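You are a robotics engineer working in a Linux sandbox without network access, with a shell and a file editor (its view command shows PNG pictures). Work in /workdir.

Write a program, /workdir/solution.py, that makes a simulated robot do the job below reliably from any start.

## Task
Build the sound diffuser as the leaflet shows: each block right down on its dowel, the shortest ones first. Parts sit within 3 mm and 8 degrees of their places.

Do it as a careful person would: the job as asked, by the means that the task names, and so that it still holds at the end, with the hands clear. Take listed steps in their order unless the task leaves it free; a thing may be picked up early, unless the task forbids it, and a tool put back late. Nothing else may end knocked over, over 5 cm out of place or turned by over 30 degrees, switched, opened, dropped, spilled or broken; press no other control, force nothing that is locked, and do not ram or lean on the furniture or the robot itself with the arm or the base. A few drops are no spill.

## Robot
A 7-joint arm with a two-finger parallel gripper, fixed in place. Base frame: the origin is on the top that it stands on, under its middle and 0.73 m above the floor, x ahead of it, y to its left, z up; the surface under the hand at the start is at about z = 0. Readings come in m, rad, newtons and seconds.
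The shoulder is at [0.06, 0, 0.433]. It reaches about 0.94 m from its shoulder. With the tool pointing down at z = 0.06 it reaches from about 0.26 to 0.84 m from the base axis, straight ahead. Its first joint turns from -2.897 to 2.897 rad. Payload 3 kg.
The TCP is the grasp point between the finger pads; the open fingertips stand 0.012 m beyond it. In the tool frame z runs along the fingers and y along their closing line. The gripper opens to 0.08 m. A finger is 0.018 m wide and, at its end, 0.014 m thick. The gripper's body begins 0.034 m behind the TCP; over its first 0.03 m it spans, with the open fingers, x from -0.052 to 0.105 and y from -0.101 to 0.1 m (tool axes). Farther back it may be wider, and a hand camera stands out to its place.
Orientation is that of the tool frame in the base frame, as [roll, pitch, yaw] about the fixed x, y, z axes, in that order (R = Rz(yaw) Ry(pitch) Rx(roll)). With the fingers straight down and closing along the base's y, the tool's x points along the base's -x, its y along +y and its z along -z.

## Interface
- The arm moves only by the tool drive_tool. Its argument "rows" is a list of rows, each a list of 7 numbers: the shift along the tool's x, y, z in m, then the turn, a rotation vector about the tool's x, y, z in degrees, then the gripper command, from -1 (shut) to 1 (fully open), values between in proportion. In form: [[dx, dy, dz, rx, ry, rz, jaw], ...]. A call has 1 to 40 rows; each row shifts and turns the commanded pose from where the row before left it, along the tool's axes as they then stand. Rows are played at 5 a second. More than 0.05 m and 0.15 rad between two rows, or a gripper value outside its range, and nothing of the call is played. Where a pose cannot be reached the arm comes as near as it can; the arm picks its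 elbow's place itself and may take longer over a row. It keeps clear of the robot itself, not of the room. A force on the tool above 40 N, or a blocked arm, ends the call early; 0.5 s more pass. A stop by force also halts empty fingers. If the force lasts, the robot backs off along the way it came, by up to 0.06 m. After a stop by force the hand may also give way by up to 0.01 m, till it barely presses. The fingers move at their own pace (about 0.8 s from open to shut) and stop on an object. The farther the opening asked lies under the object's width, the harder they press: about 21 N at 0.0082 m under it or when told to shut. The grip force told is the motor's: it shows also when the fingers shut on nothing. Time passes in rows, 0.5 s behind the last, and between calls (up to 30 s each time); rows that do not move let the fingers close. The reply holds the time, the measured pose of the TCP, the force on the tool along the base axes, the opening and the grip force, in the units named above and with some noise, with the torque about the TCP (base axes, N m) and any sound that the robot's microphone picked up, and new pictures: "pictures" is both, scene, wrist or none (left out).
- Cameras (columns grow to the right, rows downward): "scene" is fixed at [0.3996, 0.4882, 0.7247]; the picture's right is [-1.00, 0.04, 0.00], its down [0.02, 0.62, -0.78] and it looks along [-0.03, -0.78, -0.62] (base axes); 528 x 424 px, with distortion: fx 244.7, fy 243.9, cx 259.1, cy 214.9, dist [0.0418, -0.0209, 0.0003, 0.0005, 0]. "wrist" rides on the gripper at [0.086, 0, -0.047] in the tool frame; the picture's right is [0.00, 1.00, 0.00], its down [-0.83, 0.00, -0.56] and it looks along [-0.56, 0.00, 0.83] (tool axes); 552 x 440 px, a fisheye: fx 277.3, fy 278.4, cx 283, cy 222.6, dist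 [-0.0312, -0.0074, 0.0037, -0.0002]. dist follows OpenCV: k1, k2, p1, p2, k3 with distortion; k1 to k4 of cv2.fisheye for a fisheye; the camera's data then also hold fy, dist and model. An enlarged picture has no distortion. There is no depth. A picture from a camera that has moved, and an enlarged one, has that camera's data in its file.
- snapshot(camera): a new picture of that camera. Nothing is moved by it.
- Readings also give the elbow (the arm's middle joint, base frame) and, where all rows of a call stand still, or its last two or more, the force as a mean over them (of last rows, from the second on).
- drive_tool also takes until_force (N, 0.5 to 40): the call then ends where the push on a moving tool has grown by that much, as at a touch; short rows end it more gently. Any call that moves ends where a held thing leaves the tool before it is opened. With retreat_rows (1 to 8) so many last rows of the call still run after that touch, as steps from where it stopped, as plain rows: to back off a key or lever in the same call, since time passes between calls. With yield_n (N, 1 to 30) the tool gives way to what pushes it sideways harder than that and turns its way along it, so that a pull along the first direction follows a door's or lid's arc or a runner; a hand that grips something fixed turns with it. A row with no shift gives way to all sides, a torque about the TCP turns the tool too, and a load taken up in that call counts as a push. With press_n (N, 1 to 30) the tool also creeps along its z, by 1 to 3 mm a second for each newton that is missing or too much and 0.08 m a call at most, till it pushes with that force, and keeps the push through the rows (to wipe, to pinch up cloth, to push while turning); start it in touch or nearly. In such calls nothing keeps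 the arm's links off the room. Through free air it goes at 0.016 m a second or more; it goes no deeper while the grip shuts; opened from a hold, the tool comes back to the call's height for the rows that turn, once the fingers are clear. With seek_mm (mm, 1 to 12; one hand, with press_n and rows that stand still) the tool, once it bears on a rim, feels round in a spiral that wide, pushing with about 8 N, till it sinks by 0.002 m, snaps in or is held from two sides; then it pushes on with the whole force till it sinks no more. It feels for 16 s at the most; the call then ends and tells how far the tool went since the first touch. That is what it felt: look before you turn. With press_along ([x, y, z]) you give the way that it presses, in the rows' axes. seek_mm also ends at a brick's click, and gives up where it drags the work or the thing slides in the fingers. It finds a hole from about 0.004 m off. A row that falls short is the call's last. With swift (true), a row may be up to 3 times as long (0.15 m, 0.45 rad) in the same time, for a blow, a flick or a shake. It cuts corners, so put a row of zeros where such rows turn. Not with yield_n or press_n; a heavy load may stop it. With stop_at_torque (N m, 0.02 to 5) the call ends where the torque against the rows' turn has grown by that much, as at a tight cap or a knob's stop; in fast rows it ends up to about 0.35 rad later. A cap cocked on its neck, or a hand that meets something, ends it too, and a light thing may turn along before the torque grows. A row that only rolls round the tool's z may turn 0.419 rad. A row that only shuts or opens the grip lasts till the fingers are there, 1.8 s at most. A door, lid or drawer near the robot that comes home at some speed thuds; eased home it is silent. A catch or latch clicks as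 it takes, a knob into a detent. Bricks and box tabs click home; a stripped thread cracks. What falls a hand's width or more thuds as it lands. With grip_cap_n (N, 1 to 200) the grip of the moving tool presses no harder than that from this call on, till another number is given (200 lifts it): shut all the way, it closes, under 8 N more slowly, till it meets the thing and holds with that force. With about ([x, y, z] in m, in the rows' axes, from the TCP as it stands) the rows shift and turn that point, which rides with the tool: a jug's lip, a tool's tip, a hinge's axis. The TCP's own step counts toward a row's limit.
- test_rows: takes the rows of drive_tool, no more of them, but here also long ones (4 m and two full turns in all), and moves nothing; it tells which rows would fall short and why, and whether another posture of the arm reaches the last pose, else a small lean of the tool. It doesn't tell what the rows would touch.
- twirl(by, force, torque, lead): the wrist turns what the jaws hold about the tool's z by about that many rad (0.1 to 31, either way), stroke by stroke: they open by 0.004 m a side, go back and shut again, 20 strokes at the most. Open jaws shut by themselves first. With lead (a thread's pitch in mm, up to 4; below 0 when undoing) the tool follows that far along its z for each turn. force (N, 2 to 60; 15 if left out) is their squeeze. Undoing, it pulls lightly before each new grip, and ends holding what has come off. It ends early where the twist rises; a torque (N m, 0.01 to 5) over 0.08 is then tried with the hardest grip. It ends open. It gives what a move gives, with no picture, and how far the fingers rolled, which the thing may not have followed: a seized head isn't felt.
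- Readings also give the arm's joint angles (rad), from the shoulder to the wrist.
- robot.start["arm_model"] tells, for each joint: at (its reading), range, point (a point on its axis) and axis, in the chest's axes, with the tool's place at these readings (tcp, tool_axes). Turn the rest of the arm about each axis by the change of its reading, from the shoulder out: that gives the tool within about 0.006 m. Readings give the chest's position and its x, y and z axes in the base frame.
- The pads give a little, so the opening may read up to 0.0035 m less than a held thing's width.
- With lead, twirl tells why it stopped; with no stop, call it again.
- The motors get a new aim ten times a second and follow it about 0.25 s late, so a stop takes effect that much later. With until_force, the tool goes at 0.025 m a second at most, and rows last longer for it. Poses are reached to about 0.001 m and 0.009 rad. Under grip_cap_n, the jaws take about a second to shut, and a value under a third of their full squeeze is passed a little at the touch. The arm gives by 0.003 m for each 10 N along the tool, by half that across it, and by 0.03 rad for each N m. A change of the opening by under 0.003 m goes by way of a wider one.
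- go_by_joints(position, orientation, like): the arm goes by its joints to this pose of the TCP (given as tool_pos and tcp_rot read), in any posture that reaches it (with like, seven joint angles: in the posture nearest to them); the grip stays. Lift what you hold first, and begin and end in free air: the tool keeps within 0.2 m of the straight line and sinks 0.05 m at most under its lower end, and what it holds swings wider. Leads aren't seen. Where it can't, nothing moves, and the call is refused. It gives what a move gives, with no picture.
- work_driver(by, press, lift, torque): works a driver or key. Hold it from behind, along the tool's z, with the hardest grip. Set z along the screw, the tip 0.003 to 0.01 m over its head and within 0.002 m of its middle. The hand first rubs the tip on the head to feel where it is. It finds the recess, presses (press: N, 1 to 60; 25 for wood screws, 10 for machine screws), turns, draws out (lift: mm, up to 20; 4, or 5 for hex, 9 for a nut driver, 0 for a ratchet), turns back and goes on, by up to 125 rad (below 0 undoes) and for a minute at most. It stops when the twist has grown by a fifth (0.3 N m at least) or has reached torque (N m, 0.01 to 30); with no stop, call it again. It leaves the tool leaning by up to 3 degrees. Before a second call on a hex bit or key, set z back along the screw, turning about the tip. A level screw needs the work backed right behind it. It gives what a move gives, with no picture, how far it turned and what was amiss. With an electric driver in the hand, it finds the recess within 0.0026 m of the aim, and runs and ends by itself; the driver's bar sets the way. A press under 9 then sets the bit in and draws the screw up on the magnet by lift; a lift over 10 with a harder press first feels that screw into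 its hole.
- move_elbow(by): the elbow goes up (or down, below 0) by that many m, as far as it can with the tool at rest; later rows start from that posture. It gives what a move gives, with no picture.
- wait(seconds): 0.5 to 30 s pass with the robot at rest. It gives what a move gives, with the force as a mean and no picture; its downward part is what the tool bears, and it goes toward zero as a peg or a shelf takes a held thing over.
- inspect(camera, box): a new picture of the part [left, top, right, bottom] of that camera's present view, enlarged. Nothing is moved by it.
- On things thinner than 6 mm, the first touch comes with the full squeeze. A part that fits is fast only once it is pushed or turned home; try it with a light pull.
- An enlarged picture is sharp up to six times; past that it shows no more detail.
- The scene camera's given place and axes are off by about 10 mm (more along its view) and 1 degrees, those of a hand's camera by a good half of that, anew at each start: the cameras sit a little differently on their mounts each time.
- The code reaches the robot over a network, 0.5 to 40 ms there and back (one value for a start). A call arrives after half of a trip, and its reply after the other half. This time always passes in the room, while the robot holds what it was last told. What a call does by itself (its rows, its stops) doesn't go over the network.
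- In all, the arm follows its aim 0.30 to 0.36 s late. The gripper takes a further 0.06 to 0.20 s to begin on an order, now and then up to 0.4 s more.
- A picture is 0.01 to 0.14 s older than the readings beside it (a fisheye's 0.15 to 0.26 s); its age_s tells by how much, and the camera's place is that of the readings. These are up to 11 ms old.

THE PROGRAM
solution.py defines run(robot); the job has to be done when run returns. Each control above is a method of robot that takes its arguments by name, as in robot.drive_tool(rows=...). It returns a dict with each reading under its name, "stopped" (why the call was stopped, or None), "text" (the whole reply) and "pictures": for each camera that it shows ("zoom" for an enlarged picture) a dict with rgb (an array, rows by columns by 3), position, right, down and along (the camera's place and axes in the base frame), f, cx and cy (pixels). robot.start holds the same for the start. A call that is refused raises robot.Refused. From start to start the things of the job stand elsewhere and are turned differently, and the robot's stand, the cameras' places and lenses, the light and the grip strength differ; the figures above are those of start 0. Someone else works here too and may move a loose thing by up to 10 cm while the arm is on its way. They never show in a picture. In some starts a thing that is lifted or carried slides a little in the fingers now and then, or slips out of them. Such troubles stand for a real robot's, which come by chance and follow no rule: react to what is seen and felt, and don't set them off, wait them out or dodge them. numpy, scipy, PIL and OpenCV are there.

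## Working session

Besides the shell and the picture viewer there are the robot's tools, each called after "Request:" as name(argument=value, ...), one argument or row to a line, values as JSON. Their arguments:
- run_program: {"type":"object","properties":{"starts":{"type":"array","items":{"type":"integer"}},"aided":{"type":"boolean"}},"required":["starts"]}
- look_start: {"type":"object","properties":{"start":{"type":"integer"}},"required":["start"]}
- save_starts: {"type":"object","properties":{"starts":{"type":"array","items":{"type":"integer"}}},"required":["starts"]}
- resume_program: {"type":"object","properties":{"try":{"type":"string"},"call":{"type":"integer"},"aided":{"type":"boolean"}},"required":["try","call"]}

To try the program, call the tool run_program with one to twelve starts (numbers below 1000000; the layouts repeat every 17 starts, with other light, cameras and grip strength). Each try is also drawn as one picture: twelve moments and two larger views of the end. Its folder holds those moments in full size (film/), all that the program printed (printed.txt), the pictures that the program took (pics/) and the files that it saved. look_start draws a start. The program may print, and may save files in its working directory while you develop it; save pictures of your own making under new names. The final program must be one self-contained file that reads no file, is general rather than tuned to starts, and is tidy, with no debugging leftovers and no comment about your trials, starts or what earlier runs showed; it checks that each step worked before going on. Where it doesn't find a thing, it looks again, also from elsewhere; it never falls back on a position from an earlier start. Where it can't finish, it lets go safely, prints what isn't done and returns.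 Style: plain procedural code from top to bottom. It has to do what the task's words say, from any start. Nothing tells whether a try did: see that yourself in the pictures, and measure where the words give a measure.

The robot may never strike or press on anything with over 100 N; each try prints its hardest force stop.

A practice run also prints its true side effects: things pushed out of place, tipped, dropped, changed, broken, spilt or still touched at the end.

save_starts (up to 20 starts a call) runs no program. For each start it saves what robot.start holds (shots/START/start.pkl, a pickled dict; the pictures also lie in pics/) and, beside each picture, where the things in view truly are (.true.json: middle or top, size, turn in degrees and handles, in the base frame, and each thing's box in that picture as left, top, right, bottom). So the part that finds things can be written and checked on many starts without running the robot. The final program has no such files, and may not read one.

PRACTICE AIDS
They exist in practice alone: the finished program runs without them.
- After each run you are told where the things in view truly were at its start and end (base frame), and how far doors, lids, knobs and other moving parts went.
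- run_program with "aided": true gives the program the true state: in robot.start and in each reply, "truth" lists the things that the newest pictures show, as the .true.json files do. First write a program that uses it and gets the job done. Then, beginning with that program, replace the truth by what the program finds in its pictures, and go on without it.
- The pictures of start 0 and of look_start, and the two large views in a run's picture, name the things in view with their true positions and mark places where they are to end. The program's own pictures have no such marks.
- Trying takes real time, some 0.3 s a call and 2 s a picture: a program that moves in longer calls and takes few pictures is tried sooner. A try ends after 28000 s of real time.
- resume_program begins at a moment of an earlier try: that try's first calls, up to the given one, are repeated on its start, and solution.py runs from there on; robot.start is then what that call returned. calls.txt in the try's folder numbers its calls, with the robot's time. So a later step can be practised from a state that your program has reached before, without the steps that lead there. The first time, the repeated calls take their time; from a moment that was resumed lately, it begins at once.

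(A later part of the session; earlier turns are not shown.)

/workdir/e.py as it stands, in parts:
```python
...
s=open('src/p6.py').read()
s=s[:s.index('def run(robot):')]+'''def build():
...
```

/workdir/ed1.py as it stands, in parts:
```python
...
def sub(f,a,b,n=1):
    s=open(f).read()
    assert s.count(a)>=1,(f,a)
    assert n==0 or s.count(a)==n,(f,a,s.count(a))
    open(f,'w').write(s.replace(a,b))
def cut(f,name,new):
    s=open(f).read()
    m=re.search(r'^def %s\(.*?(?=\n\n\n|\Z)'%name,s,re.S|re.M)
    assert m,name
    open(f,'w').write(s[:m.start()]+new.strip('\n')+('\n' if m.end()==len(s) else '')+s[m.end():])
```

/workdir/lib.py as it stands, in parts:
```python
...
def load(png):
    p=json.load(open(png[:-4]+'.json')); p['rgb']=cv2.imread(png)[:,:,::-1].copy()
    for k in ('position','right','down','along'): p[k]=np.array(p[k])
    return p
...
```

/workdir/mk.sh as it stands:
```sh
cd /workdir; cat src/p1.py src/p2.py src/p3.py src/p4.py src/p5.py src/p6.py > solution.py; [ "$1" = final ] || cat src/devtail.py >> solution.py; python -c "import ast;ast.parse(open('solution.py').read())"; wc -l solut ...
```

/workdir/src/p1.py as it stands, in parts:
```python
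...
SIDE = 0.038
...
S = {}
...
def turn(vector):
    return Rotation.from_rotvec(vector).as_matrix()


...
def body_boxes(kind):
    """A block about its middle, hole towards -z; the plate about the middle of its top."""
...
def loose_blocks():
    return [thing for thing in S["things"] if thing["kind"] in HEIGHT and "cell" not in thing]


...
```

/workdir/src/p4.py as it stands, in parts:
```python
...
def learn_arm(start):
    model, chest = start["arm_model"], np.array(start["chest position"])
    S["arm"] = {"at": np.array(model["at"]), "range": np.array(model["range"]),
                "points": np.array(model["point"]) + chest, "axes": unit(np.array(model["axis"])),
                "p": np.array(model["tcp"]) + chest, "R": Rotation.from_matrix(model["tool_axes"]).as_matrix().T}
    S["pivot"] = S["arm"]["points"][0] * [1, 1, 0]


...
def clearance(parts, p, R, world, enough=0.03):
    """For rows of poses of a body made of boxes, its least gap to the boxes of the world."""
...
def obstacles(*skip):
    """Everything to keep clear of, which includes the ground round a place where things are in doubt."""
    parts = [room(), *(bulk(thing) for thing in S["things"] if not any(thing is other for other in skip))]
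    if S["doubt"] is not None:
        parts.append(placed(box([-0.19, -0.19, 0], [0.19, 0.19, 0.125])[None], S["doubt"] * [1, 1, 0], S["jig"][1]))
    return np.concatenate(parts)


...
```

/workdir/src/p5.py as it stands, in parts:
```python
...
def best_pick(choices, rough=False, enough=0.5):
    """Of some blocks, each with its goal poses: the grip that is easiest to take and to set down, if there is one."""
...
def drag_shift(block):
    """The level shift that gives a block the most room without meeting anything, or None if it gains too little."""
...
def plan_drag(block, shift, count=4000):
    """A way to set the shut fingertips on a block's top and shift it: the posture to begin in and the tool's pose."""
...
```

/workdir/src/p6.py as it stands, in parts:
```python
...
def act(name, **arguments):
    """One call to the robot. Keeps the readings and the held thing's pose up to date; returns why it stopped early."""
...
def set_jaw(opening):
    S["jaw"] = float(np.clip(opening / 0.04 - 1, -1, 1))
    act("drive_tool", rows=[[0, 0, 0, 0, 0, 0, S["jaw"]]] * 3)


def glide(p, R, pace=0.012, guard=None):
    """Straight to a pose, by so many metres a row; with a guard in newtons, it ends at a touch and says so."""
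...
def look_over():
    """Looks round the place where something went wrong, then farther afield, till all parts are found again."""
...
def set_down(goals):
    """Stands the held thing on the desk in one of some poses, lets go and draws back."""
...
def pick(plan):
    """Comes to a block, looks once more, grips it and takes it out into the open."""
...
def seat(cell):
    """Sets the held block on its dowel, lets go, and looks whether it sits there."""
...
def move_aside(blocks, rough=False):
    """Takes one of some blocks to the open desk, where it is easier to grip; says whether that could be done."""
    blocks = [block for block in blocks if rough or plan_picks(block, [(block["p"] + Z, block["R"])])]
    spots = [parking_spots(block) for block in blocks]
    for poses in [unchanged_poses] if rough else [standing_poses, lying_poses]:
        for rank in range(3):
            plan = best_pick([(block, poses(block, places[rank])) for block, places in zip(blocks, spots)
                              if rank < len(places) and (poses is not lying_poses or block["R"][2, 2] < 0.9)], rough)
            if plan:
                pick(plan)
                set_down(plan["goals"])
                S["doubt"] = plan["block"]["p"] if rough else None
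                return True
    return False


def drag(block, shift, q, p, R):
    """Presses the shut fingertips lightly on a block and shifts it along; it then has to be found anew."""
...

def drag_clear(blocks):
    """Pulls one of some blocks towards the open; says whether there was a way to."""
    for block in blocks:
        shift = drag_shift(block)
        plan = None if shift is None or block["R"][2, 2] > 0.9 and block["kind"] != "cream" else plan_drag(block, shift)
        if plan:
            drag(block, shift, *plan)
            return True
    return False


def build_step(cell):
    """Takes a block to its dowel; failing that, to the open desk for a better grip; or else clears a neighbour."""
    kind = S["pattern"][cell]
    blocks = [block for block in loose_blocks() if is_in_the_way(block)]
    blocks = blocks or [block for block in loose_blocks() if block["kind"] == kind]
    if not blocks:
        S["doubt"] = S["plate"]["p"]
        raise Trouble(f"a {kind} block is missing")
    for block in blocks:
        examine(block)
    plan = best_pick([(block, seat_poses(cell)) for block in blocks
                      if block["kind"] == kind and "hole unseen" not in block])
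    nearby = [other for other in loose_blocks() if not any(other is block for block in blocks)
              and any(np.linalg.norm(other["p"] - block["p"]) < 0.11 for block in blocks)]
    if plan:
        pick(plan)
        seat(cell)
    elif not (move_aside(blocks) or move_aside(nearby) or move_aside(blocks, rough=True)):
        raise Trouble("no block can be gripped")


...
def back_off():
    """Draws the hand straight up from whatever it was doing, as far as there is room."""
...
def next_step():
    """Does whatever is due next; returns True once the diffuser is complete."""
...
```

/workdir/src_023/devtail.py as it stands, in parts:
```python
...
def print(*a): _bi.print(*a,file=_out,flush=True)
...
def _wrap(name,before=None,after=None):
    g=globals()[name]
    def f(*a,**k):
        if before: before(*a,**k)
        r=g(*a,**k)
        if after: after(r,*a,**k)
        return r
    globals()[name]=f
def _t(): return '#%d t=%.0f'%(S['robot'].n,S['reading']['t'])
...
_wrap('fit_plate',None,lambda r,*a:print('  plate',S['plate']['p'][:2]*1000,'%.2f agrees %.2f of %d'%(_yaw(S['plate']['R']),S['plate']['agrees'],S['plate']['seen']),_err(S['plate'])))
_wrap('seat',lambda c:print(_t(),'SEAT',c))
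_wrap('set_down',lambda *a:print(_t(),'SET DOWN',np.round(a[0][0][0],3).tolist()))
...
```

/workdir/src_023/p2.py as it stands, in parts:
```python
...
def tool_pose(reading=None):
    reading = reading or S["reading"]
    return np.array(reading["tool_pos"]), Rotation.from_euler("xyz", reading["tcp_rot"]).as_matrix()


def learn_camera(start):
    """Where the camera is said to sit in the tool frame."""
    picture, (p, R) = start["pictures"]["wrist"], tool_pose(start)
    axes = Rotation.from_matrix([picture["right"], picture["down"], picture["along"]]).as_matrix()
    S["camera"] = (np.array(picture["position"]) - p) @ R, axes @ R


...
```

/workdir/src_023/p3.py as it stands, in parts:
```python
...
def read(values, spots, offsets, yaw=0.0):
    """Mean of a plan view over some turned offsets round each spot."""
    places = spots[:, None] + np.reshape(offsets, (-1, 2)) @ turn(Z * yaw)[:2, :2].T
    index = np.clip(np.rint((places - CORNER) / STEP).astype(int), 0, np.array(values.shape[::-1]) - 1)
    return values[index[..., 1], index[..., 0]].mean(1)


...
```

```bash
cd /workdir && cat src/p3.py
```

```text
# ---------------------------------------------------------------- finding things

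# Colours as warmth, tint and brightness against the grey of the robot's stand: mean and spread, lit and shaded.
COLOUR_AXES = np.array([[0.45, 0.44, -0.89], [0.89, -1.34, 0.45], [0.33, 0.33, 0.33]], np.float32)
COLOURS = {
    "cream": [(0.18, -0.026, 1.12, 0.045, 0.010, 0.17), (0.33, -0.013, 0.24, 0.055, 0.011, 0.26),
              (0.46, -0.036, -0.35, 0.084, 0.033, 0.21)],
    "teal": [(-0.18, -0.499, 0.11, 0.097, 0.095, 0.54), (0.04, -0.425, -0.77, 0.187, 0.078, 0.33)],
    "orange": [(0.99, 0.101, 0.41, 0.098, 0.068, 0.36), (1.27, 0.134, -0.50, 0.127, 0.067, 0.41),
               (0.61, 0.165, 0.79, 0.132, 0.031, 0.20), (0.89, 0.217, -0.42, 0.126, 0.043, 0.27)],
    "brown": [(0.33, 0.160, -0.25, 0.077, 0.024, 0.28), (0.52, 0.164, -1.01, 0.136, 0.049, 0.24),
              (0.11, 0.103, 0.31, 0.050, 0.020, 0.25)],
    "dark": [(0.09, 0.028, -0.65, 0.074, 0.020, 0.22), (0.26, 0.035, -1.31, 0.111, 0.037, 0.24),
             (0.04, 0.007, -0.32, 0.032, 0.018, 0.21)],
    "pale": [(0.05, -0.042, 0.80, 0.028, 0.024, 0.21), (0.16, -0.003, -0.03, 0.035, 0.014, 0.23),
             (0.29, -0.006, -0.59, 0.058, 0.020, 0.21)],
    "wood": [(0.50, 0.063, 0.34, 0.075, 0.023, 0.40), (0.76, 0.060, -0.52, 0.084, 0.029, 0.29)]}
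STEP = 0.002
CORNER = np.array([-0.45, -0.75])
GRID = CORNER + STEP * np.dstack(np.meshgrid(np.arange(650), np.arange(750)))


def tones(rgb):
    return np.log(rgb + 6) @ COLOUR_AXES.T


def measure_grey(views):
    """Takes the colour of the robot's own stand as the reference for the light and the camera."""
    x, y = np.meshgrid(np.linspace(-0.03, 0.13, 12), [-0.12, -0.11, 0.11, 0.12])
    points = np.stack([x, y, np.full_like(x, 0.1)], -1)
    found = []
    for view in views:
        pixels = project(view, points)
        keep = in_picture(view, pixels) & ~crosses(camera_pose(view)[0], points, STAND[1:])
        found.append(tones(sample(view["rgb"], pixels))[keep])
    S["grey"] = np.median(np.concatenate(found), 0)


def colour_shares(view):
    """For each colour, a picture of how likely each pixel shows it."""
    if "shares" not in view:
        tone = cv2.split(tones(view["smooth"]) - S["grey"])
        shares = {name: 0 for name in COLOURS}
        for name, rows in COLOURS.items():
            for row in rows:
                distance = sum(cv2.pow((tone[i] - row[i]) / row[3 + i], 2) for i in range(3))
                shares[name] += cv2.pow(6 / (6 + distance), 5)
        total = sum(shares.values()) + 0.002
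        view["shares"] = {name: share / total for name, share in shares.items()}
    return view["shares"]


def hidden_pixels(view, boxes, above):
    """The pixels that are covered by what those boxes have above a given height."""
    mask = np.zeros(view["rgb"].shape[:2], np.float32)
    eye, axes = camera_pose(view)
    cube = np.stack(np.meshgrid(*[np.linspace(-1, 1, 5)] * 3), -1).reshape(-1, 3)
    for part in boxes:
        points = part[0] + (cube * part[4]) @ part[1:4]
        if points[:, 2].max() > above + 0.006:
            points[:, 2] = np.maximum(points[:, 2], above)
            points = points[unit(points - eye) @ axes[2] > 0.1]
            if len(points):
                cv2.fillConvexPoly(mask, cv2.convexHull(np.int32(np.round(project(view, points)))), 1)
    return mask


def plan_view(views, z, names, things=()):
    """The level plane at height z, seen from above: colour shares, and edges as strength and doubled angle."""
    total = np.full(GRID.shape[:2], 0.15, np.float32)
    maps = {name: np.zeros(total.shape, np.complex64 if name == "edge" else np.float32) for name in names}
    points = np.insert(GRID[2::5, 2::5], 2, z, -1)
    for view in views:
        pixels = project(view, points)
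        weight = in_picture(view, pixels) * np.clip(unit(camera_pose(view)[0] - points)[..., 2] * 2.5 - 1.1, 0, 1)
        if not weight.any():
            continue
        left, top, wide, high = cv2.boundingRect(np.uint8(weight > 0))
        pixels, weight = (cv2.resize(np.float32(part[top:top + high, left:left + wide]), None, fx=5, fy=5)
                          for part in (pixels, weight))
        window = np.s_[5 * top:5 * (top + high), 5 * left:5 * (left + wide)]
        weight *= 1 - sample(hidden_pixels(view, shades(view, things), z), pixels)
        total[window] += weight
        for name in names:
            if name == "edge":
                level = cv2.log(sample(view["smooth"], pixels) + 12)
                slope = cv2.Sobel(level, cv2.CV_32F, 1, 0) + 1j * cv2.Sobel(level, cv2.CV_32F, 0, 1)
                edge = sum(slope[..., channel] ** 2 for channel in range(3))
                maps[name][window] += weight * edge / (np.abs(edge) + 0.25)
            else:
                maps[name][window] += weight * sample(colour_shares(view)[name], pixels)
    return {name: values / total for name, values in maps.items()}


def read(values, spots, offsets, yaw=0.0):
    """Mean of a plan view over some turned offsets round each spot."""
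    places = spots[:, None] + np.reshape(offsets, (-1, 2)) @ turn(Z * yaw)[:2, :2].T
    index = np.clip(np.rint((places - CORNER) / STEP).astype(int), 0, np.array(values.shape[::-1]) - 1)
    return values[index[..., 1], index[..., 0]].mean(1)


def lattice(xs, ys):
    return np.dstack(np.meshgrid(xs, ys)).reshape(-1, 2)


def rim_strength(edges, spots, half, yaw):
    """How well the four sides of a rectangle round each spot lie on edges."""
    along = np.linspace(-0.8, 0.8, 7)
    sides = [sign * (read(edges, spots, lattice(*line) * half, yaw) * np.exp(-2j * yaw)).real
             for end in (-1, 1) for sign, line in ((1, ([end], along)), (-1, (along, [end])))]
    return np.sqrt(np.clip(sides, 0, 1) + 0.02).mean(0) ** 2


def peaks(spots, yaws, scores, count, apart):
    """The best spots that lie well apart, each with its best turn and its score."""
    best = scores.max(0, initial=0)
    found = []
    while len(found) < count and best.max(initial=0) > 0:
        index = best.argmax()
        found.append((spots[index], yaws[scores[:, index].argmax()], best[index]))
        best[np.linalg.norm(spots - spots[index], axis=1) < apart] = 0
    return found


def colour_match(views, thing, things):
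    """Share of a block's visible surface that has its colour, and how many points of it were in sight."""
    half = body_boxes(thing["kind"])[0, 4]
    face = lattice([-0.7, 0, 0.7], [-0.7, 0, 0.7])
    local = np.concatenate([np.insert(face, axis, end, 1) for axis in range(3) for end in (-1, 1)])
    points = thing["p"] + (local * half) @ thing["R"].T
    normals = np.trunc(local) @ thing["R"].T
    found = [np.zeros(0)]
    for view in views:
        eye, _ = camera_pose(view)
        pixels = project(view, points)
        keep = in_picture(view, pixels) & ((unit(eye - points) * normals).sum(1) > 0.3)
        keep &= ~crosses(eye, points, shades(view, things, thing))
        found.append(sample(colour_shares(view)[thing["kind"]], pixels[None])[0, keep])
    found = np.concatenate(found)
    return found.sum() / max(len(found), 1), len(found)


def read_map(views, leaflet):
    """The colour that the leaflet's map gives each cell, and the cell with the white dot."""
    patch = np.insert(lattice([-0.003, 0, 0.003], [-0.003, 0, 0.003]), 2, 0, 1)
    pattern, warmth = {}, {}
    for cell in np.ndindex(4, 4):
        points = leaflet["p"] + (cell_place(cell) * MAP_SIDE / 4.1 / PITCH + patch) @ leaflet["R"].T
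        votes, warm = dict.fromkeys([*HEIGHT, "pale"], 0.0), []
        for view in views:
            eye, pixels = camera_pose(view)[0], project(view, points)
            clear = in_picture(view, pixels).all() and not crosses(eye, points, shades(view, [])).any()
            if clear and unit(eye - points[0]) @ leaflet["R"][:, 2] > 0.4:
                warm.append(tones(sample(view["rgb"], pixels[None]))[..., 0].mean())
                for name in votes:
                    votes[name] += sample(colour_shares(view)[name], pixels[None]).mean()
        votes["cream"] += votes.pop("pale")
        pattern[cell] = max(votes, key=votes.get)
        if votes[pattern[cell]] <= 0.25 * len(warm):
            return None, None
        if pattern[cell] == "cream":
            warmth[cell] = np.median(warm)
    dot = min(warmth, key=warmth.get, default=None)
    return {cell: kind for cell, kind in pattern.items() if cell != dot}, dot


def find_leaflet(views):
    """The leaflet, by its square map of coloured cells on white paper."""
    lean = turn(X * (np.pi / 2 - LEAFLET_LEAN))
    steps = np.array([-1.5, -0.5, 0.5, 1.5]) * MAP_SIDE / 4
    maps = [plan_view(views, MAP_HEIGHT + step * lean[2, 1], ["teal", "orange", "brown", "pale"]) for step in steps]
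    vivid = [plan["teal"] + plan["orange"] + plan["brown"] for plan in maps]
    spots = GRID[::2, ::2][cv2.blur(vivid[1], (25, 25))[::2, ::2] > 0.15]
    yaws = np.radians(np.arange(0, 360, 5))
    scores = np.zeros((len(yaws), len(spots)))
    for index, yaw in enumerate(yaws):
        for back, plan, colour in zip(steps * lean[1, 1], maps, vivid):
            paper = np.minimum(*(read(plan["pale"], spots, [side, back], yaw) for side in (-0.066, 0.066)))
            scores[index] += read(colour, spots, lattice(steps, [back]), yaw) * (0.1 + paper)
    found = [{"kind": "leaflet", "p": np.r_[spot, MAP_HEIGHT], "R": turn(Z * yaw) @ lean}
             for spot, yaw, _ in peaks(spots, yaws, scores, 5, 0.015)]
    for leaflet in found:
        fit(views, [leaflet], [], (6, 5, 4, 3))
        pattern, dot = read_map(views, leaflet)
        if dot and set(pattern.values()) == set(HEIGHT):
            return leaflet, pattern, dot
    raise Trouble("the leaflet's map was not found")


def find_plate(views, level, built):
    """The plate at a given level: a dark square with dowels, a white dot and the blocks built on it so far.

    Returns it with the cell that holds the dot."""
    top = level + PLATE_THICK
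    plan = plan_view(views, top, ["pale", "dark"])
    tips = plan_view(views, top + DOWEL_HEIGHT * 0.7, ["wood"])["wood"] + plan["pale"]
    tips -= cv2.blur(tips, (20, 20))
    tops = {kind: plan_view(views, top + HEIGHT[kind], [kind])[kind] for kind in set(built.values())}
    corners = lattice([-0.014, 0.014], [-0.014, 0.014])
    border = lattice(*[np.linspace(-1, 1, 7)] * 2)
    border = border[np.abs(border).max(1) == 1] * (PLATE_SIDE / 2 + 0.007)
    spots = GRID[::2, ::2][cv2.blur(plan["dark"], (80, 80))[::2, ::2] > (0.05 if built else 0.35)]
    yaws = np.radians(np.arange(0, 360 if built else 90, 3))
    scores = np.zeros((len(yaws), len(spots)))
    for index, yaw in enumerate(yaws):
        scores[index] = -6 * read(plan["dark"], spots, border, yaw)
        for cell in np.ndindex(4, 4):
            place = cell_place(cell)[:2]
            if cell in built:
                scores[index] += 2 * read(tops[built[cell]], spots, place + corners, yaw)
            else:
                scores[index] += read(plan["dark"], spots, place + corners, yaw) + read(tips, spots, place, yaw)
    for spot, yaw, _ in peaks(spots, yaws, scores, 1, 0.1):
        disc = lattice([-0.006, 0.006], [-0.006, 0.006])
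        white = {cell: read(plan["pale"], spot[None], cell_place(cell)[:2] + disc, yaw)[0] for cell in np.ndindex(4, 4)}
        return {"kind": "plate", "p": np.r_[spot, top], "R": turn(Z * yaw)}, max(white, key=white.get)
    raise Trouble("the plate was not found")


def align_plate(plate, dot):
    """Turns the plate's frame by right angles till the dot, seen in the given cell, is in the leaflet's."""
    for quarter in range(4):
        spin = turn(Z * quarter * np.pi / 2)
        if np.allclose(spin @ cell_place(S["dot"]), cell_place(dot)):
            plate["R"] = plate["R"] @ spin
            return
    raise Trouble("the plate's dot is not where the leaflet has it")


def heading(R):
    return np.arctan2(R[1, 0], R[0, 0])


def find_jig(views, plate):
    """The board under the plate, which runs along one of the plate's sides: x along it, y away from the robot."""
    wood = plan_view(views, BOARD[2], ["wood"])["wood"]
    ends = lattice([-0.14, -0.12, 0.12, 0.14], [-0.06, 0, 0.06])
    yaws = heading(plate["R"]) + np.array([0, np.pi / 2])
    yaw = max(yaws, key=lambda yaw: read(wood, plate["p"][None, :2], ends, yaw)[0])
    return np.r_[plate["p"][:2], 0], turn(Z * (yaw + np.pi * (turn(Z * yaw)[:, 1] @ plate["p"] < 0)))


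def off_board(spots):
    """How far each spot is outside the board; below zero on it."""
    p, R = S["jig"]
    return (np.abs((spots[..., :2] - p[:2]) @ R[:2, :2]) - BOARD[:2] / 2).max(-1)


def find_desk(views):
    """The desk's near and far corner in the jig's frame, from the first long edges round the board."""
    p, R = S["jig"]
    edges = cv2.blur((plan_view(views, 0, ["edge"], S["things"])["edge"] * np.exp(-2j * heading(R))).real, (3, 3))
    corners = np.zeros((2, 2))
    for end, axis in np.ndindex(2, 2):
        steps = (2 * end - 1) * (BOARD[axis] / 2 + np.arange(0.03, 0.4, STEP))
        line = np.insert(np.linspace(*[(-0.3, 0.1), (-0.55, 0.55)][axis], 60)[:, None], axis, 0, 1)
        strength = read((edges * (1 - 2 * axis)).clip(0), p[:2] + np.outer(steps, R[:2, axis]), line, heading(R))
        if strength.max() < 0.1:
            raise Trouble("the desk's edges were not found")
        corners[end, axis] = steps[np.argmax(strength > 0.6 * strength.max())]
    return corners


def block_guesses(views, kind, things):
    """Likely poses of standing blocks of one colour, from their top faces."""
    half, high, yaws = SIDE / 2, HEIGHT[kind], np.radians(np.arange(0, 90, 6))
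    guesses = []
    for level in (BOARD[2], 0):
        plan = plan_view(views, level + high, [kind, "edge"], things)
        spots = GRID[cv2.blur(plan[kind], (13, 13)) > 0.45]
        spots = spots[off_board(spots) < 0.005 if level else off_board(spots) > -0.005]
        inside = lattice([-0.7, 0, 0.7], [-0.7, 0, 0.7]) * half
        edges = cv2.blur(plan["edge"].real, (2, 2)) + 1j * cv2.blur(plan["edge"].imag, (2, 2))
        scores = np.array([read(plan[kind], spots, inside, yaw) * rim_strength(edges, spots, half, yaw)
                           for yaw in yaws])
        for spot, yaw, score in peaks(spots, yaws, scores, 8, 0.012):
            guesses.append({"kind": kind, "p": np.r_[spot, level + high / 2], "R": turn(Z * yaw), "score": score})
    return sorted(guesses, key=lambda guess: -guess["score"])


def least_gap(block, things):
    """A block's gap to the nearest thing, or to the desk, the jig or the robot's stand."""
    pose = body_boxes(block["kind"]), block["p"][None], block["R"][None]
    solids = np.concatenate([STAND, *(solid(thing) for thing in things if thing is not block)])
    from_room = max(clearance(*pose, room())[0], 0) if from_desk_edge(block["p"]) > 0 else 1
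    return min(clearance(*pose, solids)[0], from_room)


def is_block(views, guess, things, enough):
    """Whether a guess agrees with the edges and colours seen, rests on something and is in no other thing's place."""
    share, points = colour_match(views, guess, things)
    return guess["agrees"] > enough and share > 0.6 and points >= 12 and -0.003 < least_gap(guess, things) < 0.004


def missing(kind):
    return list(S["pattern"].values()).count(kind) - sum(thing["kind"] == kind for thing in S["things"])


def find_standing(views, kind, enough):
    """Adds the standing blocks of one colour to the things."""
    things = S["things"]
    for guess in block_guesses(views, kind, things)[:12]:
        if missing(kind) and guess["score"] > 0.12 and least_gap(guess, things) > -0.003:
            fit(views, [guess], things, (4, 3, 2))
            if is_block(views, guess, things, enough):
                things.append(guess)


def suitable_pixels(view, kind, things):
    """How well each pixel suits a block of one colour that is not among the things; middling where they may hide it."""
    alike = np.concatenate([grown(solid(thing), 0.002) for thing in things if thing["kind"] in (kind, "leaflet")])
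    share = np.minimum(colour_shares(view)[kind], 1 - 0.5 * hidden_pixels(view, alike, -1))
    standing = [thing for thing in things if thing["kind"] != "plate"]
    return np.maximum(share, 0.4 * hidden_pixels(view, shades(view, standing), -1))


def suitability(views, images, points):
    """For rows of points, how well they suit in all views together."""
    total = 0
    for view, image in zip(views, images):
        pixels = project(view, points)
        total = total + np.where(in_picture(view, pixels), sample(image, pixels), 0.4)
    return (total / len(views) * (points[..., 2] > 0)).mean(-1)


def fit_silhouettes(views, images, kind, start):
    """The pose near a point in which a block keeps best within its colour in all views, by random search."""
    random = S["random"]
    rim = np.array([point for point in np.ndindex(3, 3, 3) if point.count(1) < 2]) - 1
    rim = rim * body_boxes(kind)[0, 4] * 0.93
    p, R = start + random.normal(0, 0.014, (4000, 3)), Rotation.from_quat(random.normal(0, 1, (4000, 4))).as_matrix()
    for scale in np.geomspace(1, 0.08, 12):
        best = np.argsort(-suitability(views, images, p[:, None] + rim @ R.swapaxes(1, 2)))[:60]
        found, best = (p[best[0]], R[best[0]]), np.repeat(best, 12)
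        p = p[best] + random.normal(0, 0.008 * scale, (len(best), 3))
        R = turn(random.normal(0, 0.25 * scale, (len(best), 3))) @ R[best]
    return found


def levelled(thing, levels):
    """The thing laid exactly flat on one of some levels, if it nearly lies so."""
    half, rising = body_boxes(thing["kind"])[0, [0, 4]], np.abs(thing["R"][2]).argmax()
    up = thing["R"][:, rising] * np.sign(thing["R"][2, rising])
    for level in levels:
        z = level + half[1, rising] - half[0, rising]
        if up[2] > np.cos(0.06) and abs(thing["p"][2] - z) < 0.003:
            return dict(thing, p=np.r_[thing["p"][:2], z], R=turn(np.cross(up, Z)) @ thing["R"])
    return None


def find_fallen(views, kind, enough):
    """Adds blocks of one colour to the things, however they lie."""
    things = S["things"]
    images = [suitable_pixels(view, kind, things) for view in views]
    points = np.array([np.insert(GRID[::6, ::6].reshape(-1, 2), 2, z, 1) for z in np.arange(0.02, 0.2, 0.015)])
    soft = [cv2.blur(image, (15, 15)) for image in images]
    scores = np.concatenate([suitability(views, soft, level[:, None]) for level in points])
    for start, _, _ in peaks(points.reshape(-1, 3), [0], np.where(scores > 0.55, scores, 0)[None], 5, 0.04):
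        if missing(kind) and point_gaps(start, np.concatenate([solid(thing) for thing in things])).min() > 0:
            p, R = fit_silhouettes(views, images, kind, start)
            guesses = [{"kind": kind, "p": p, "R": np.roll(R, shift, 1), "hole unseen": True} for shift in range(3)]
            for guess in guesses:
                fit(views, [guess], things, (10, 8, 5, 3, 2, 2), FREE)
            guess = max(guesses, key=lambda guess: guess["agrees"])
            guess = levelled(guess, (0, BOARD[2], S["plate"]["p"][2])) or guess
            fit(views, [guess], things, (3, 2))
            if is_block(views, guess, things, enough):
                things.append(guess)


def find_hole(views, block):
    """Turns a block's frame so that its hole is towards -z, if either of its ends is in sight."""
    ring = np.array([turn(Z * angle)[:, 0] for angle in np.arange(12) * np.pi / 6])
    local = np.array([ring * 0.0022, ring * 0.009])
    shade = {}
    for end in (-1, 1):
        points = block["p"] + (local + Z * end * HEIGHT[block["kind"]] / 2) @ block["R"].T
        for view in views:
            eye, pixels = camera_pose(view)[0], project(view, points)
            facing = end * block["R"][:, 2] @ unit(eye - points[0, 0])
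            clear = in_picture(view, pixels).all() and not crosses(eye, points, shades(view, S["things"], block)).any()
            if clear and facing > 0.45:
                middle, face = np.percentile(sample(view["smooth"], pixels).mean(-1), 35, 1)
                shade.setdefault(end, []).append(middle / face)
    if shade:
        end = min(shade, key=lambda end: np.median(shade[end]))
        if np.median(shade[end]) > 0.82:
            end = -max(shade, key=lambda end: np.median(shade[end]))
        block["R"] = block["R"] @ turn(X * np.pi * (end > 0))
        block.pop("hole unseen", None)
```

```bash
cd /workdir && cat ed1.py && cat res1.py res2.py && cat runs/027_start112/dev.txt | head -40 && head -30 runs/027_start112/calls.txt
```

```text
import re
def sub(f,a,b,n=1):
    s=open(f).read()
    assert s.count(a)>=1,(f,a)
    assert n==0 or s.count(a)==n,(f,a,s.count(a))
    open(f,'w').write(s.replace(a,b))
def cut(f,name,new):
    s=open(f).read()
    m=re.search(r'^def %s\(.*?(?=\n\n\n|\Z)'%name,s,re.S|re.M)
    assert m,name
    open(f,'w').write(s[:m.start()]+new.strip('\n')+('\n' if m.end()==len(s) else '')+s[m.end():])
import pickle
L=pickle.load(open('/workdir/runs/024_start106/log.pkl','rb'))
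l=[l for l in L if len(l['S']['built'])==6][0]
S.clear(); S.update(l['S']); S.update(robot=robot,reading=robot.start,held=None,jaw=-1.0,setbacks=1)
S['things']=[t for t in S['things'] if 'cell' in t or t['kind']!='teal']
S['doubt']=np.array([0.2,0.13,0.05])
print(S['built'])
back_off()
o=robot.test_rows(rows=[[0,0,0.05,0,0,0,0]]*8); print({k:v for k,v in o.items() if k not in('pictures',)})
print(build())
S.clear(); S.update(robot=robot,reading=robot.start,held=None,jaw=-1.0,setbacks=0,built={})
print(robot.start['text'])
for k in range(3):
    p,R=tool_pose()
    d=(-Z*0.002)@R
    rows=[[*d.tolist(),0,0,0,-1.0]]*5
    print(robot.test_rows(rows=rows)['text'])
    S['reading']=robot.drive_tool(rows=rows,until_force=8); print(S['reading']['text'])
#38 t=54 SURVEY 15 blocks; mount [ 7.29 -2.59 -2.76] [-0.04  0.08  0.23] min agrees 0.49
  plate [ 159.1  -184.43] -134.84 agrees 0.79 of 164 
  before grip  agrees 0.79
#51 t=92 SET DOWN [0.311, 0.266, 0.018]
  #67 drive_tool z=0.0368 w=0.0644 F=[0.1, 0.2, -3.4]: stopped in row 16: touch 
  let go #67 t=114 bottom 0.0
  plate [310.49 266.14] -45.06 agrees 0.88 of 779 
#81 t=132 mount [ 7.15 -3.04 -3.17] [-0.24  0.07  0.19]
#81 t=132 PICK  cream [0.322, 0.075, 0.024] head 138 lean 0 w 38/58 rise 0.05 cost 2.6 [ 0.3  0.4  0.   3.  -0.  -0.3  1. ]
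  before grip  agrees 0.50
  in hand [ 0.27 -1.18 14.4 ] w 0.0373
#89 t=152 SEAT (0, 3)
  held [ 0.09  0.19 13.76] 
  plate [310.44 266.27] -44.95 agrees 0.80 of 139 
  #97 drive_tool z=0.0473 w=0.0373 F=[0.3, -0.4, 0.7]: stopped in row 22: touch 
  offs 22:0.6/0.3 17:0.3/0.3 1:0.4/0.4
  lowered True above 0.5 entry 15 off [-0.3   0.26]
  let go #97 t=165 bottom 18.5
  plate [310.28 265.75] -44.77 agrees 0.80 of 145 
#101 t=169 PICK  cream [0.271, 0.024, 0.024] head 134 lean 10 w 38/58 rise 0.05 cost 4.0 [ 0.5  0.4 -0.1  2.9  1.7  0.2 -0.6]
  forget cream [0.271, 0.024, 0.024]
Setback: a block is no longer where it was.
#116 t=199 STOCK 15 [('cream', [0.317, 0.064, 0.024], 'up 1.00 agrees 0.75', '')]
#116 t=199 PICK  cream [0.317, 0.064, 0.024] head -48 lean 0 w 38/58 rise 0.05 cost 2.9 [ 0.2  0.4  0.   3.  -0.  -0.3 -2.1]
  before grip  agrees 0.55
  in hand [ 0.78 -1.14 14.39] w 0.0377
#124 t=216 SEAT (1, 0)
  held [ 1.55  0.24 13.67] 
  plate [310.44 266.09] -44.86 agrees 0.77 of 200 
  #133 drive_tool z=0.0476 w=0.0377 F=[-0.5, 0.1, 0.6]: stopped in row 21: touch 
  offs 23:0.4/0.5 16:0.4/0.3 1:0.7/0.3
  lowered True above 0.9 entry 15 off [ 0.15 -0.65]
  let go #133 t=231 bottom 18.9
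  plate [310.18 265.64] -44.71 agrees 0.78 of 204 
#137 t=235 PICK  cream [0.221, -0.027, 0.024] head -2 lean 0 w 54/74 rise 0.06 cost 7.0 [-1.   0.4  0.4  2.9 -2.4  0.2 -1.3]
  before grip  agrees 0.93
  in hand [-1.32 -1.11 14.3 ] w 0.0528
#145 t=252 SEAT (2, 1)
  held [-0.51  0.17 13.36] 
  plate [310.03 265.76] -44.67 agrees 0.73 of 181 
1 3.5 s drive_tool
2 5.2 s go_by_joints
3 6.2 s wait
4 6.2 s snapshot
5 8.0 s go_by_joints
6 9.0 s wait
7 9.0 s snapshot
8 10.6 s go_by_joints
9 11.6 s wait
10 11.6 s snapshot
11 13.2 s go_by_joints
12 14.2 s wait
13 14.2 s snapshot
14 15.9 s go_by_joints
15 16.9 s wait
16 16.9 s snapshot
17 18.5 s go_by_joints
18 19.5 s wait
19 19.5 s snapshot
20 21.2 s go_by_joints
21 22.3 s wait
22 22.3 s snapshot
23 32.4 s go_by_joints
24 33.4 s wait
25 33.4 s snapshot
26 36.5 s go_by_joints
27 37.5 s wait
28 37.5 s snapshot
29 42.5 s go_by_joints
30 43.5 s wait
```

```bash
cd /workdir && cat > e1.py <<'EOF'
exec(open('ed1.py').read())
cut('src/p6.py','drag_clear','''
def drag_clear(blocks):
    """Pulls one of some blocks towards the open, if it lies too low to tip over; says whether there was a way to."""
    for block in blocks:
        lies_low = np.abs(block["R"][2]) @ body_boxes(block["kind"])[0, 4] < 0.6 * SIDE
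        shift = drag_shift(block) if lies_low else None
        plan = None if shift is None else plan_drag(block, shift)
        if plan:
            drag(block, shift, *plan)
            return True
    return False


def free_one(blocks):
    """Does something to make one of some blocks easier to grip; says whether anything could be done."""
    nearby = [other for other in loose_blocks() if not any(other is block for block in blocks)
              and any(np.linalg.norm(other["p"] - block["p"]) < 0.11 for block in blocks)]
    if move_aside(blocks) or move_aside(nearby):
        return True
    if S["random"].random() < 0.7:
        return drag_clear(blocks) or move_aside(blocks, rough=True)
    return move_aside(blocks, rough=True) or drag_clear(blocks)
''')
sub('src/p6.py','''    nearby = [other for other in loose_blocks() if not any(other is block for block in blocks)
              and any(np.linalg.norm(other["p"] - block["p"]) < 0.11 for block in blocks)]
    if plan:
        pick(plan)
        seat(cell)
    elif not (move_aside(blocks) or move_aside(nearby) or move_aside(blocks, rough=True)):
''','''    if plan:
        pick(plan)
        seat(cell)
    elif not free_one(blocks):
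''')
sub('src/p6.py','"""Takes a block to its dowel; failing that, to the open desk for a better grip; or else clears a neighbour."""','"""Takes a block to its dowel, or else works towards that; blocks that lie in the way come first."""')
sub('src/devtail.py',"_wrap('seat',","_wrap('drag',lambda b,s,q,p,R:print(_t(),'DRAG',b['kind'],b['p'].round(3).tolist(),'by',s.round(3).tolist(),'tilt %.0f'%np.degrees(np.arccos(-R[2,2])),np.round(q,1)))\n_wrap('seat',")
EOF
python e1.py && sh mk.sh && cat > res3.py <<'EOF'
S.clear()
S.update(robot=robot, reading=robot.start, jaw=1.0, held=None, things=[], pattern={}, built={}, mount=np.zeros(6),
         random=np.random.default_rng(0), refused=np.zeros((0, 7)), doubt=None, surveyed=False, calibrated=False,
         setbacks=0)
learn_arm(robot.start); learn_camera(robot.start)
while not S['calibrated']: next_step()
def _lay(kind,spots):
    blocks=[b for b in loose_blocks() if b['kind']==kind and b['R'][2,2]>0.9]
    for spot in spots:
        goals=[(np.array([*spot[:2],spot[2]+SIDE/2]),turn(Z*a)@turn(Y*np.pi/2)@turn(Z*k*np.pi/2)) for a in np.arange(12)*np.pi/6 for k in range(4)]
        ch=[]
        for b in blocks:
            g=[x for x in goals if clearance(body_boxes(kind),x[0][None]+Z*0.002,x[1][None],obstacles(b))[0]>0.001]
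            if g: ch.append((b,g))
        plan=best_pick(ch[:2])
        if plan:
            pick(plan); set_down(plan['goals']); return plan['block']
    print('no lay')
def _try(b):
    sh=drag_shift(b)
    if sh is None: print('no shift'); sh=np.array([0.04,0,0])
    pl=plan_drag(b,sh)
    if pl is None: print('no plan'); return
    try: drag(b,sh,*pl)
    except Trouble as t: print('Setback',t); back_off()
    look_over()
globals().update(_lay=_lay,_try=_try)
b=_lay('teal',[(0.185,0.13,0),(0.2,0.14,0),(0.21,0.15,0)])
if b:
    S['doubt']=b['p']; look_over()
    b=[x for x in loose_blocks() if x['kind']=='teal' and x['R'][2,2]<0.9][0]
    _try(b)
b=max([x for x in loose_blocks() if x['kind']=='cream'],key=lambda x:x['p'][1])
_try(b)
EOF
echo '{"cap":3500,"setbacks":20,"aim":0.0,"resume":"res3.py"}' > cfg.json
```

```text
2190 solution.py
```

Request:
run_program(
  starts=[112],
  aided=true,
)

```text
start 112: the program ran to its end; ended at 174 s after 100 calls; force stops 0; side effects: none; picture: runs/028_start112/film.png
truly, at the start (base frame, m): cream diffuser block middle [0.322, 0.075, 0.024], turned -132.0 degrees; cream diffuser block middle [0.272, 0.024, 0.024], turned -136.0 degrees; cream diffuser block middle [0.221, -0.027, 0.024], turned -138.0 degrees; teal diffuser block middle [0.371, 0.027, 0.037], turned -139.0 degrees; teal diffuser block middle [0.32, -0.024, 0.037], turned -130.0 degrees; teal diffuser block middle [0.269, -0.075, 0.037], turned -133.0 degrees; teal diffuser block middle [0.419, -0.021, 0.037], turned -137.0 degrees; orange diffuser block middle [-0.049, -0.297, 0.049], turned -132.0 degrees; orange diffuser block middle [0.001, -0.246, 0.049], turned -140.0 degrees; orange diffuser block middle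 [-0.052, -0.396, 0.049], turned -137.0 degrees; brown diffuser block middle [-0.001, -0.345, 0.062], turned -134.0 degrees; brown diffuser block middle [0.049, -0.294, 0.062], turned -137.0 degrees; brown diffuser block middle [-0.004, -0.444, 0.062], turned -137.0 degrees; brown diffuser block middle [0.047, -0.393, 0.062], turned -137.0 degrees; diffuser leaflet middle [0.46, -0.118, 0.148], turned -135.0 degrees; iron heat dial middle [0.781, 0.315, 0.169], turned to 0.0 degrees (shut 0.0, open 270.0)
truly, at the end (base frame, m): cream diffuser block middle [0.319, 0.082, 0.024], turned -132.0 degrees; cream diffuser block middle [0.272, 0.024, 0.024], turned -136.0 degrees; cream diffuser block middle [0.221, -0.027, 0.024], turned -138.0 degrees; teal diffuser block middle [0.371, 0.027, 0.037], turned -139.0 degrees; teal diffuser block middle [0.32, -0.024, 0.037], turned -130.0 degrees; teal diffuser block middle [0.269, -0.075, 0.037], turned -133.0 degrees; teal diffuser block middle [0.419, -0.021, 0.037], turned -137.0 degrees; orange diffuser block middle [0.001, -0.246, 0.049], turned -140.0 degrees; orange diffuser block middle [-0.052, -0.396, 0.049], turned -137.0 degrees; brown diffuser block middle [-0.001, -0.345, 0.062], turned -134.0 degrees; brown diffuser block middle [0.049, -0.294, 0.062], turned -137.0 degrees; brown diffuser block middle [-0.004, -0.444, 0.062], turned -137.0 degrees; brown diffuser block middle [0.047, -0.393, 0.062], turned -137.0 degrees; diffuser back plate middle [0.311, 0.252, 0.017], turned -45.0 degrees; diffuser leaflet middle [0.46, -0.118, 0.148], turned -135.0 degrees
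truly, parts that move: iron heat dial turns from 0 (shut) to 270 (open) degrees: 0 at the start, 0 to 0 on the way, 0 at the end; sliding door slides from 0 (shut) to 970 (open) mm: 970 at the start, 970 to 970 on the way, 970 at the end
END #100 t=174 built 0 cpu 19
```

```bash
cd /workdir && cat runs/028_start112/dev.txt
```

```text
#38 t=52 SURVEY 15 blocks; mount [ 7.18 -2.5  -2.81] [-0.04  0.08  0.27] min agrees 0.52
  plate [ 159.13 -184.57] -134.91 agrees 0.80 of 164 err [0.1 0.4 1. ] yaw 0.1 tilt 0/0.0
  before grip err [0.1 0.4 1. ] yaw 0.1 tilt 0/0.0 agrees 0.80
#51 t=88 SET DOWN [0.311, 0.252, 0.018]
  #68 drive_tool z=0.0355 w=0.0641 F=[-1.1, -0.3, -2.0]: stopped in row 15: touch 
  let go #68 t=111 bottom 0.2
  plate [311.27 251.43] -45.30 agrees 0.86 of 778 err [ 0.3 -0.6  1. ] yaw -0.3 tilt 0/0.0
#82 t=129 mount [ 6.84 -2.89 -3.27] [-0.19  0.1   0.4 ]
no lay
#82 t=129 DRAG cream [0.322, 0.075, 0.024] by [0.02, 0.06, 0.0] tilt 20 [ 0.3  0.3 -0.   2.8  0.   0.4 -3.1]
  #88 drive_tool z=0.0535 w=0.0000 F=[0.6, -0.4, 2.9]: stopped in row 18: touch 
  #89 PRESS z=0.0442 [0.1, 0.5, 0.4] t=5.6 moved [19.5 60.3 -9.3]
  plate [311.82 251.5 ] -45.29 agrees 0.79 of 692 err [ 0.8 -0.5  1. ] yaw -0.3 tilt 0/0.0
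#100 t=174 STOCK 15 [('cream', [0.319, 0.082, 0.024], 'up 1.00 agrees 0.77', 'err [-0.3  0.1  0. ] yaw -0.8 tilt 0/0.0')]
END #100 t=174
```

View /workdir/runs/028_start112/film.png

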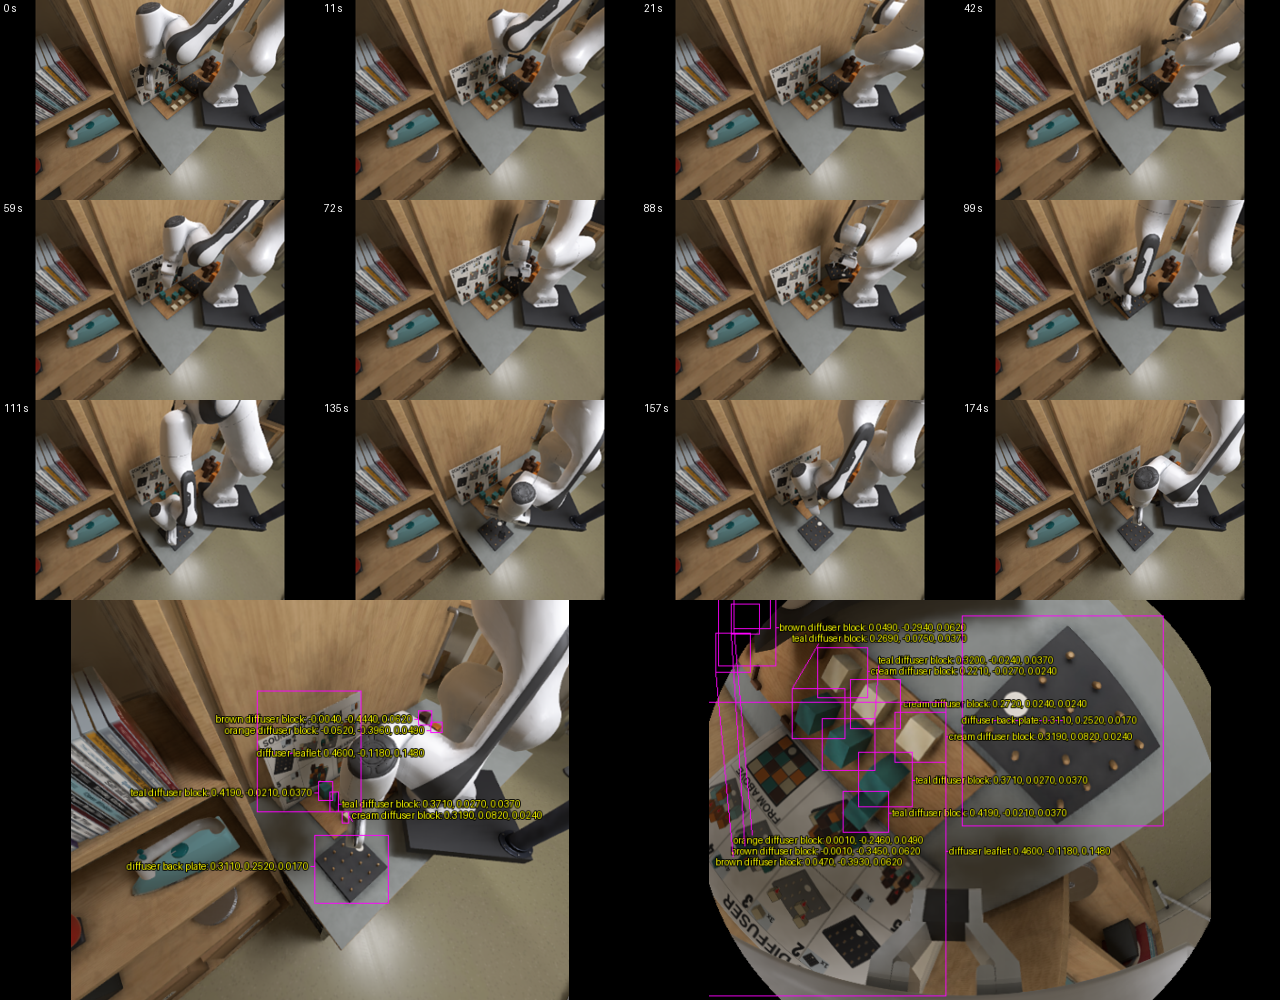

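```bash
cd /workdir && sed -n 80,92p runs/028_start112/calls.txt && cat > res4.py <<'EOF'
import pickle
L=pickle.load(open('/workdir/runs/028_start112/log.pkl','rb'))
l=[l for l in L if l['n']<=87][-1]
S.clear(); S.update(l['S']); S.update(robot=robot,reading=robot.start,held=None,jaw=-1.0,setbacks=0)
def _where():
    o=S['robot'].snapshot(camera='wrist')
    c=[x for x in o['truth'] if 'cream' in x['name']]
    return np.array(max(c,key=lambda x:x['centre'][1])['centre'])
globals().update(_where=_where)
p,R=tool_pose(); yaw=np.arctan2(-R[0,1],R[1,1])
print('R',R)
glide(p+Z*0.03,R)
here=_where()
U=np.array([1,1,0])/2**0.5
R0=turn(np.cross(R[:,2],-Z)/np.linalg.norm(np.cross(R[:,2],-Z))*np.arccos(-R[2,2]))@R
sign=1
for lean,tip,force,gape in [(0,0,4,0),(0,0,10,0),(0.35,0,4,0),(0.35,0,4,0),(0.35,0,10,0),(0,0.3,4,0.03),(0,0.3,4,0.03),(0,0,2,0),(0,0,2,0)]:
    R=R0@turn(Y*lean)@turn(X*tip)
    set_jaw(gape)
    pts=np.array([[sx*0.009,sy*(gape/2+(0.014 if tip else 0)),0.012] for sx in (-1,1) for sy in (-1,1)])@R.T
    low=pts[pts[:,2]<pts[:,2].min()+0.001].mean(0)
    top=here+Z*0.015
    glide(top-low+Z*0.03,R,0.005); glide(top-low+Z*0.008,R,0.005)
    t=glide(top-low-Z*0.008,R,0.001,3)
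    sh=U*0.014*sign
    p0=tool_pose()[0]
    act("drive_tool", rows=[[*(sh @ R / 10).tolist(), 0, 0, 0, S["jaw"]]] * 10, press_n=force, press_along=(-Z @ R).tolist())
    F=S['reading']['force']; moved=tool_pose()[0]-p0
    glide(tool_pose()[0]+Z*0.04,R,0.005)
    act('wait',seconds=0.5)
    new=_where(); print('RESULT',lean,tip,force,gape,t,'hand',moved*1000,'block',(new-here)*1000,F); here=new
    sign=-sign
EOF
echo '{"cap":3500,"setbacks":20,"aim":0.0,"resume":"res4.py"}' > cfg.json
```

```text
80 127.8 s go_by_joints
81 128.8 s wait
82 128.8 s snapshot
83 135.1 s drive_tool
84 136.8 s go_by_joints
85 137.8 s wait
86 137.8 s snapshot
87 140.2 s drive_tool
88 144.3 s drive_tool
89 149.9 s drive_tool
90 151.8 s drive_tool
91 156.9 s drive_tool
92 160.8 s go_by_joints
```

Request:
resume_program(
  try="028_start112",
  call=87,
  aided=true,
)

```text
start 112: the program ran to its end; ended at 280 s after 77 calls; force stops 0; side effects: none; picture: runs/029_start112/film.png
truly, at the start (base frame, m): cream diffuser block middle [0.322, 0.075, 0.024], turned -132.0 degrees; cream diffuser block middle [0.272, 0.024, 0.024], turned -136.0 degrees; cream diffuser block middle [0.221, -0.027, 0.024], turned -138.0 degrees; teal diffuser block middle [0.371, 0.027, 0.037], turned -139.0 degrees; teal diffuser block middle [0.32, -0.024, 0.037], turned -130.0 degrees; teal diffuser block middle [0.269, -0.075, 0.037], turned -133.0 degrees; teal diffuser block middle [0.419, -0.021, 0.037], turned -137.0 degrees; orange diffuser block middle [-0.049, -0.297, 0.049], turned -132.0 degrees; orange diffuser block middle [0.001, -0.246, 0.049], turned -140.0 degrees; orange diffuser block middle [-0.052, -0.396, 0.049], turned -137.0 degrees; brown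 diffuser block middle [-0.001, -0.345, 0.062], turned -134.0 degrees; brown diffuser block middle [0.049, -0.294, 0.062], turned -137.0 degrees; brown diffuser block middle [-0.004, -0.444, 0.062], turned -137.0 degrees; brown diffuser block middle [0.047, -0.393, 0.062], turned -137.0 degrees; diffuser leaflet middle [0.46, -0.118, 0.148], turned -135.0 degrees; iron heat dial middle [0.781, 0.315, 0.169], turned to 0.0 degrees (shut 0.0, open 270.0)
truly, at the end (base frame, m): cream diffuser block middle [0.311, 0.065, 0.024], turned -132.0 degrees; cream diffuser block middle [0.272, 0.024, 0.024], turned -136.0 degrees; cream diffuser block middle [0.221, -0.027, 0.024], turned -138.0 degrees; teal diffuser block middle [0.37, 0.027, 0.037], turned -139.0 degrees; teal diffuser block middle [0.32, -0.024, 0.037], turned -130.0 degrees; teal diffuser block middle [0.269, -0.075, 0.037], turned -133.0 degrees; teal diffuser block middle [0.419, -0.021, 0.037], turned -137.0 degrees; orange diffuser block middle [-0.05, -0.297, 0.049], turned -132.0 degrees; orange diffuser block middle [0.001, -0.246, 0.049], turned -140.0 degrees; orange diffuser block middle [-0.052, -0.396, 0.049], turned -137.0 degrees; brown diffuser block middle [0.049, -0.294, 0.062], turned -137.0 degrees; brown diffuser block middle [-0.004, -0.444, 0.062], turned -137.0 degrees; brown diffuser block middle [0.047, -0.393, 0.062], turned -137.0 degrees; diffuser back plate middle [0.311, 0.252, 0.017], turned -46.0 degrees; diffuser leaflet middle [0.46, -0.118, 0.148], turned -135.0 degrees; diffuser jig board middle [0.159, -0.185, 0.011], turned -135.0 degrees
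truly, parts that move: iron heat dial turns from 0 (shut) to 270 (open) degrees: 0 at the start, 0 to 0 on the way, 0 at the end; sliding door slides from 0 (shut) to 970 (open) mm: 970 at the start, 970 to 970 on the way, 970 at the end
END #77 t=280 built 0 cpu 1
```

```bash
cd /workdir && grep RESULT runs/029_start112/dev.txt; tail -3 runs/029_start112/dev.txt
```

```text
RESULT 0 0 4 0 True hand [8.4 9.4 0.2] block [3. 3. 0.] [-1.9, -2.6, 3.7]
RESULT 0 0 10 0 True hand [-6.9 -7.5  0. ] block [-6. -6.  0.] [4.4, 4.7, 10.1]
RESULT 0.35 0 4 0 False hand [  7.4   9.9 -14.9] block [0. 0. 0.] [0.0, -0.4, -0.3]
RESULT 0.35 0 4 0 False hand [-1.5 -2.2 -0.8] block [0. 0. 0.] [0.5, -1.1, -0.2]
RESULT 0.35 0 10 0 False hand [ 1.4  1.4 -3.2] block [0. 0. 0.] [0.3, 0.4, -0.9]
RESULT 0 0.3 4 0.03 True hand [-7.8 -9.5  0.1] block [-6. -6.  0.] [2.9, 3.1, 6.2]
RESULT 0 0.3 4 0.03 True hand [9.9 9.1 0. ] block [2. 2. 0.] [-0.3, -2.3, 3.8]
RESULT 0 0 2 0 True hand [-8.1 -9.3  0.4] block [-7. -7.  0.] [0.7, 1.6, 2.2]
RESULT 0 0 2 0 True hand [ 9.1 10.2  0. ] block [3. 4. 0.] [-0.4, 0.7, -0.9]
  #74 PRESS z=0.0511 [-0.4, 0.7, -0.9] t=2.6 moved [ 9.1 10.2  0. ]
RESULT 0 0 2 0 True hand [ 9.1 10.2  0. ] block [3. 4. 0.] [-0.4, 0.7, -0.9]
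END #77 t=280
```

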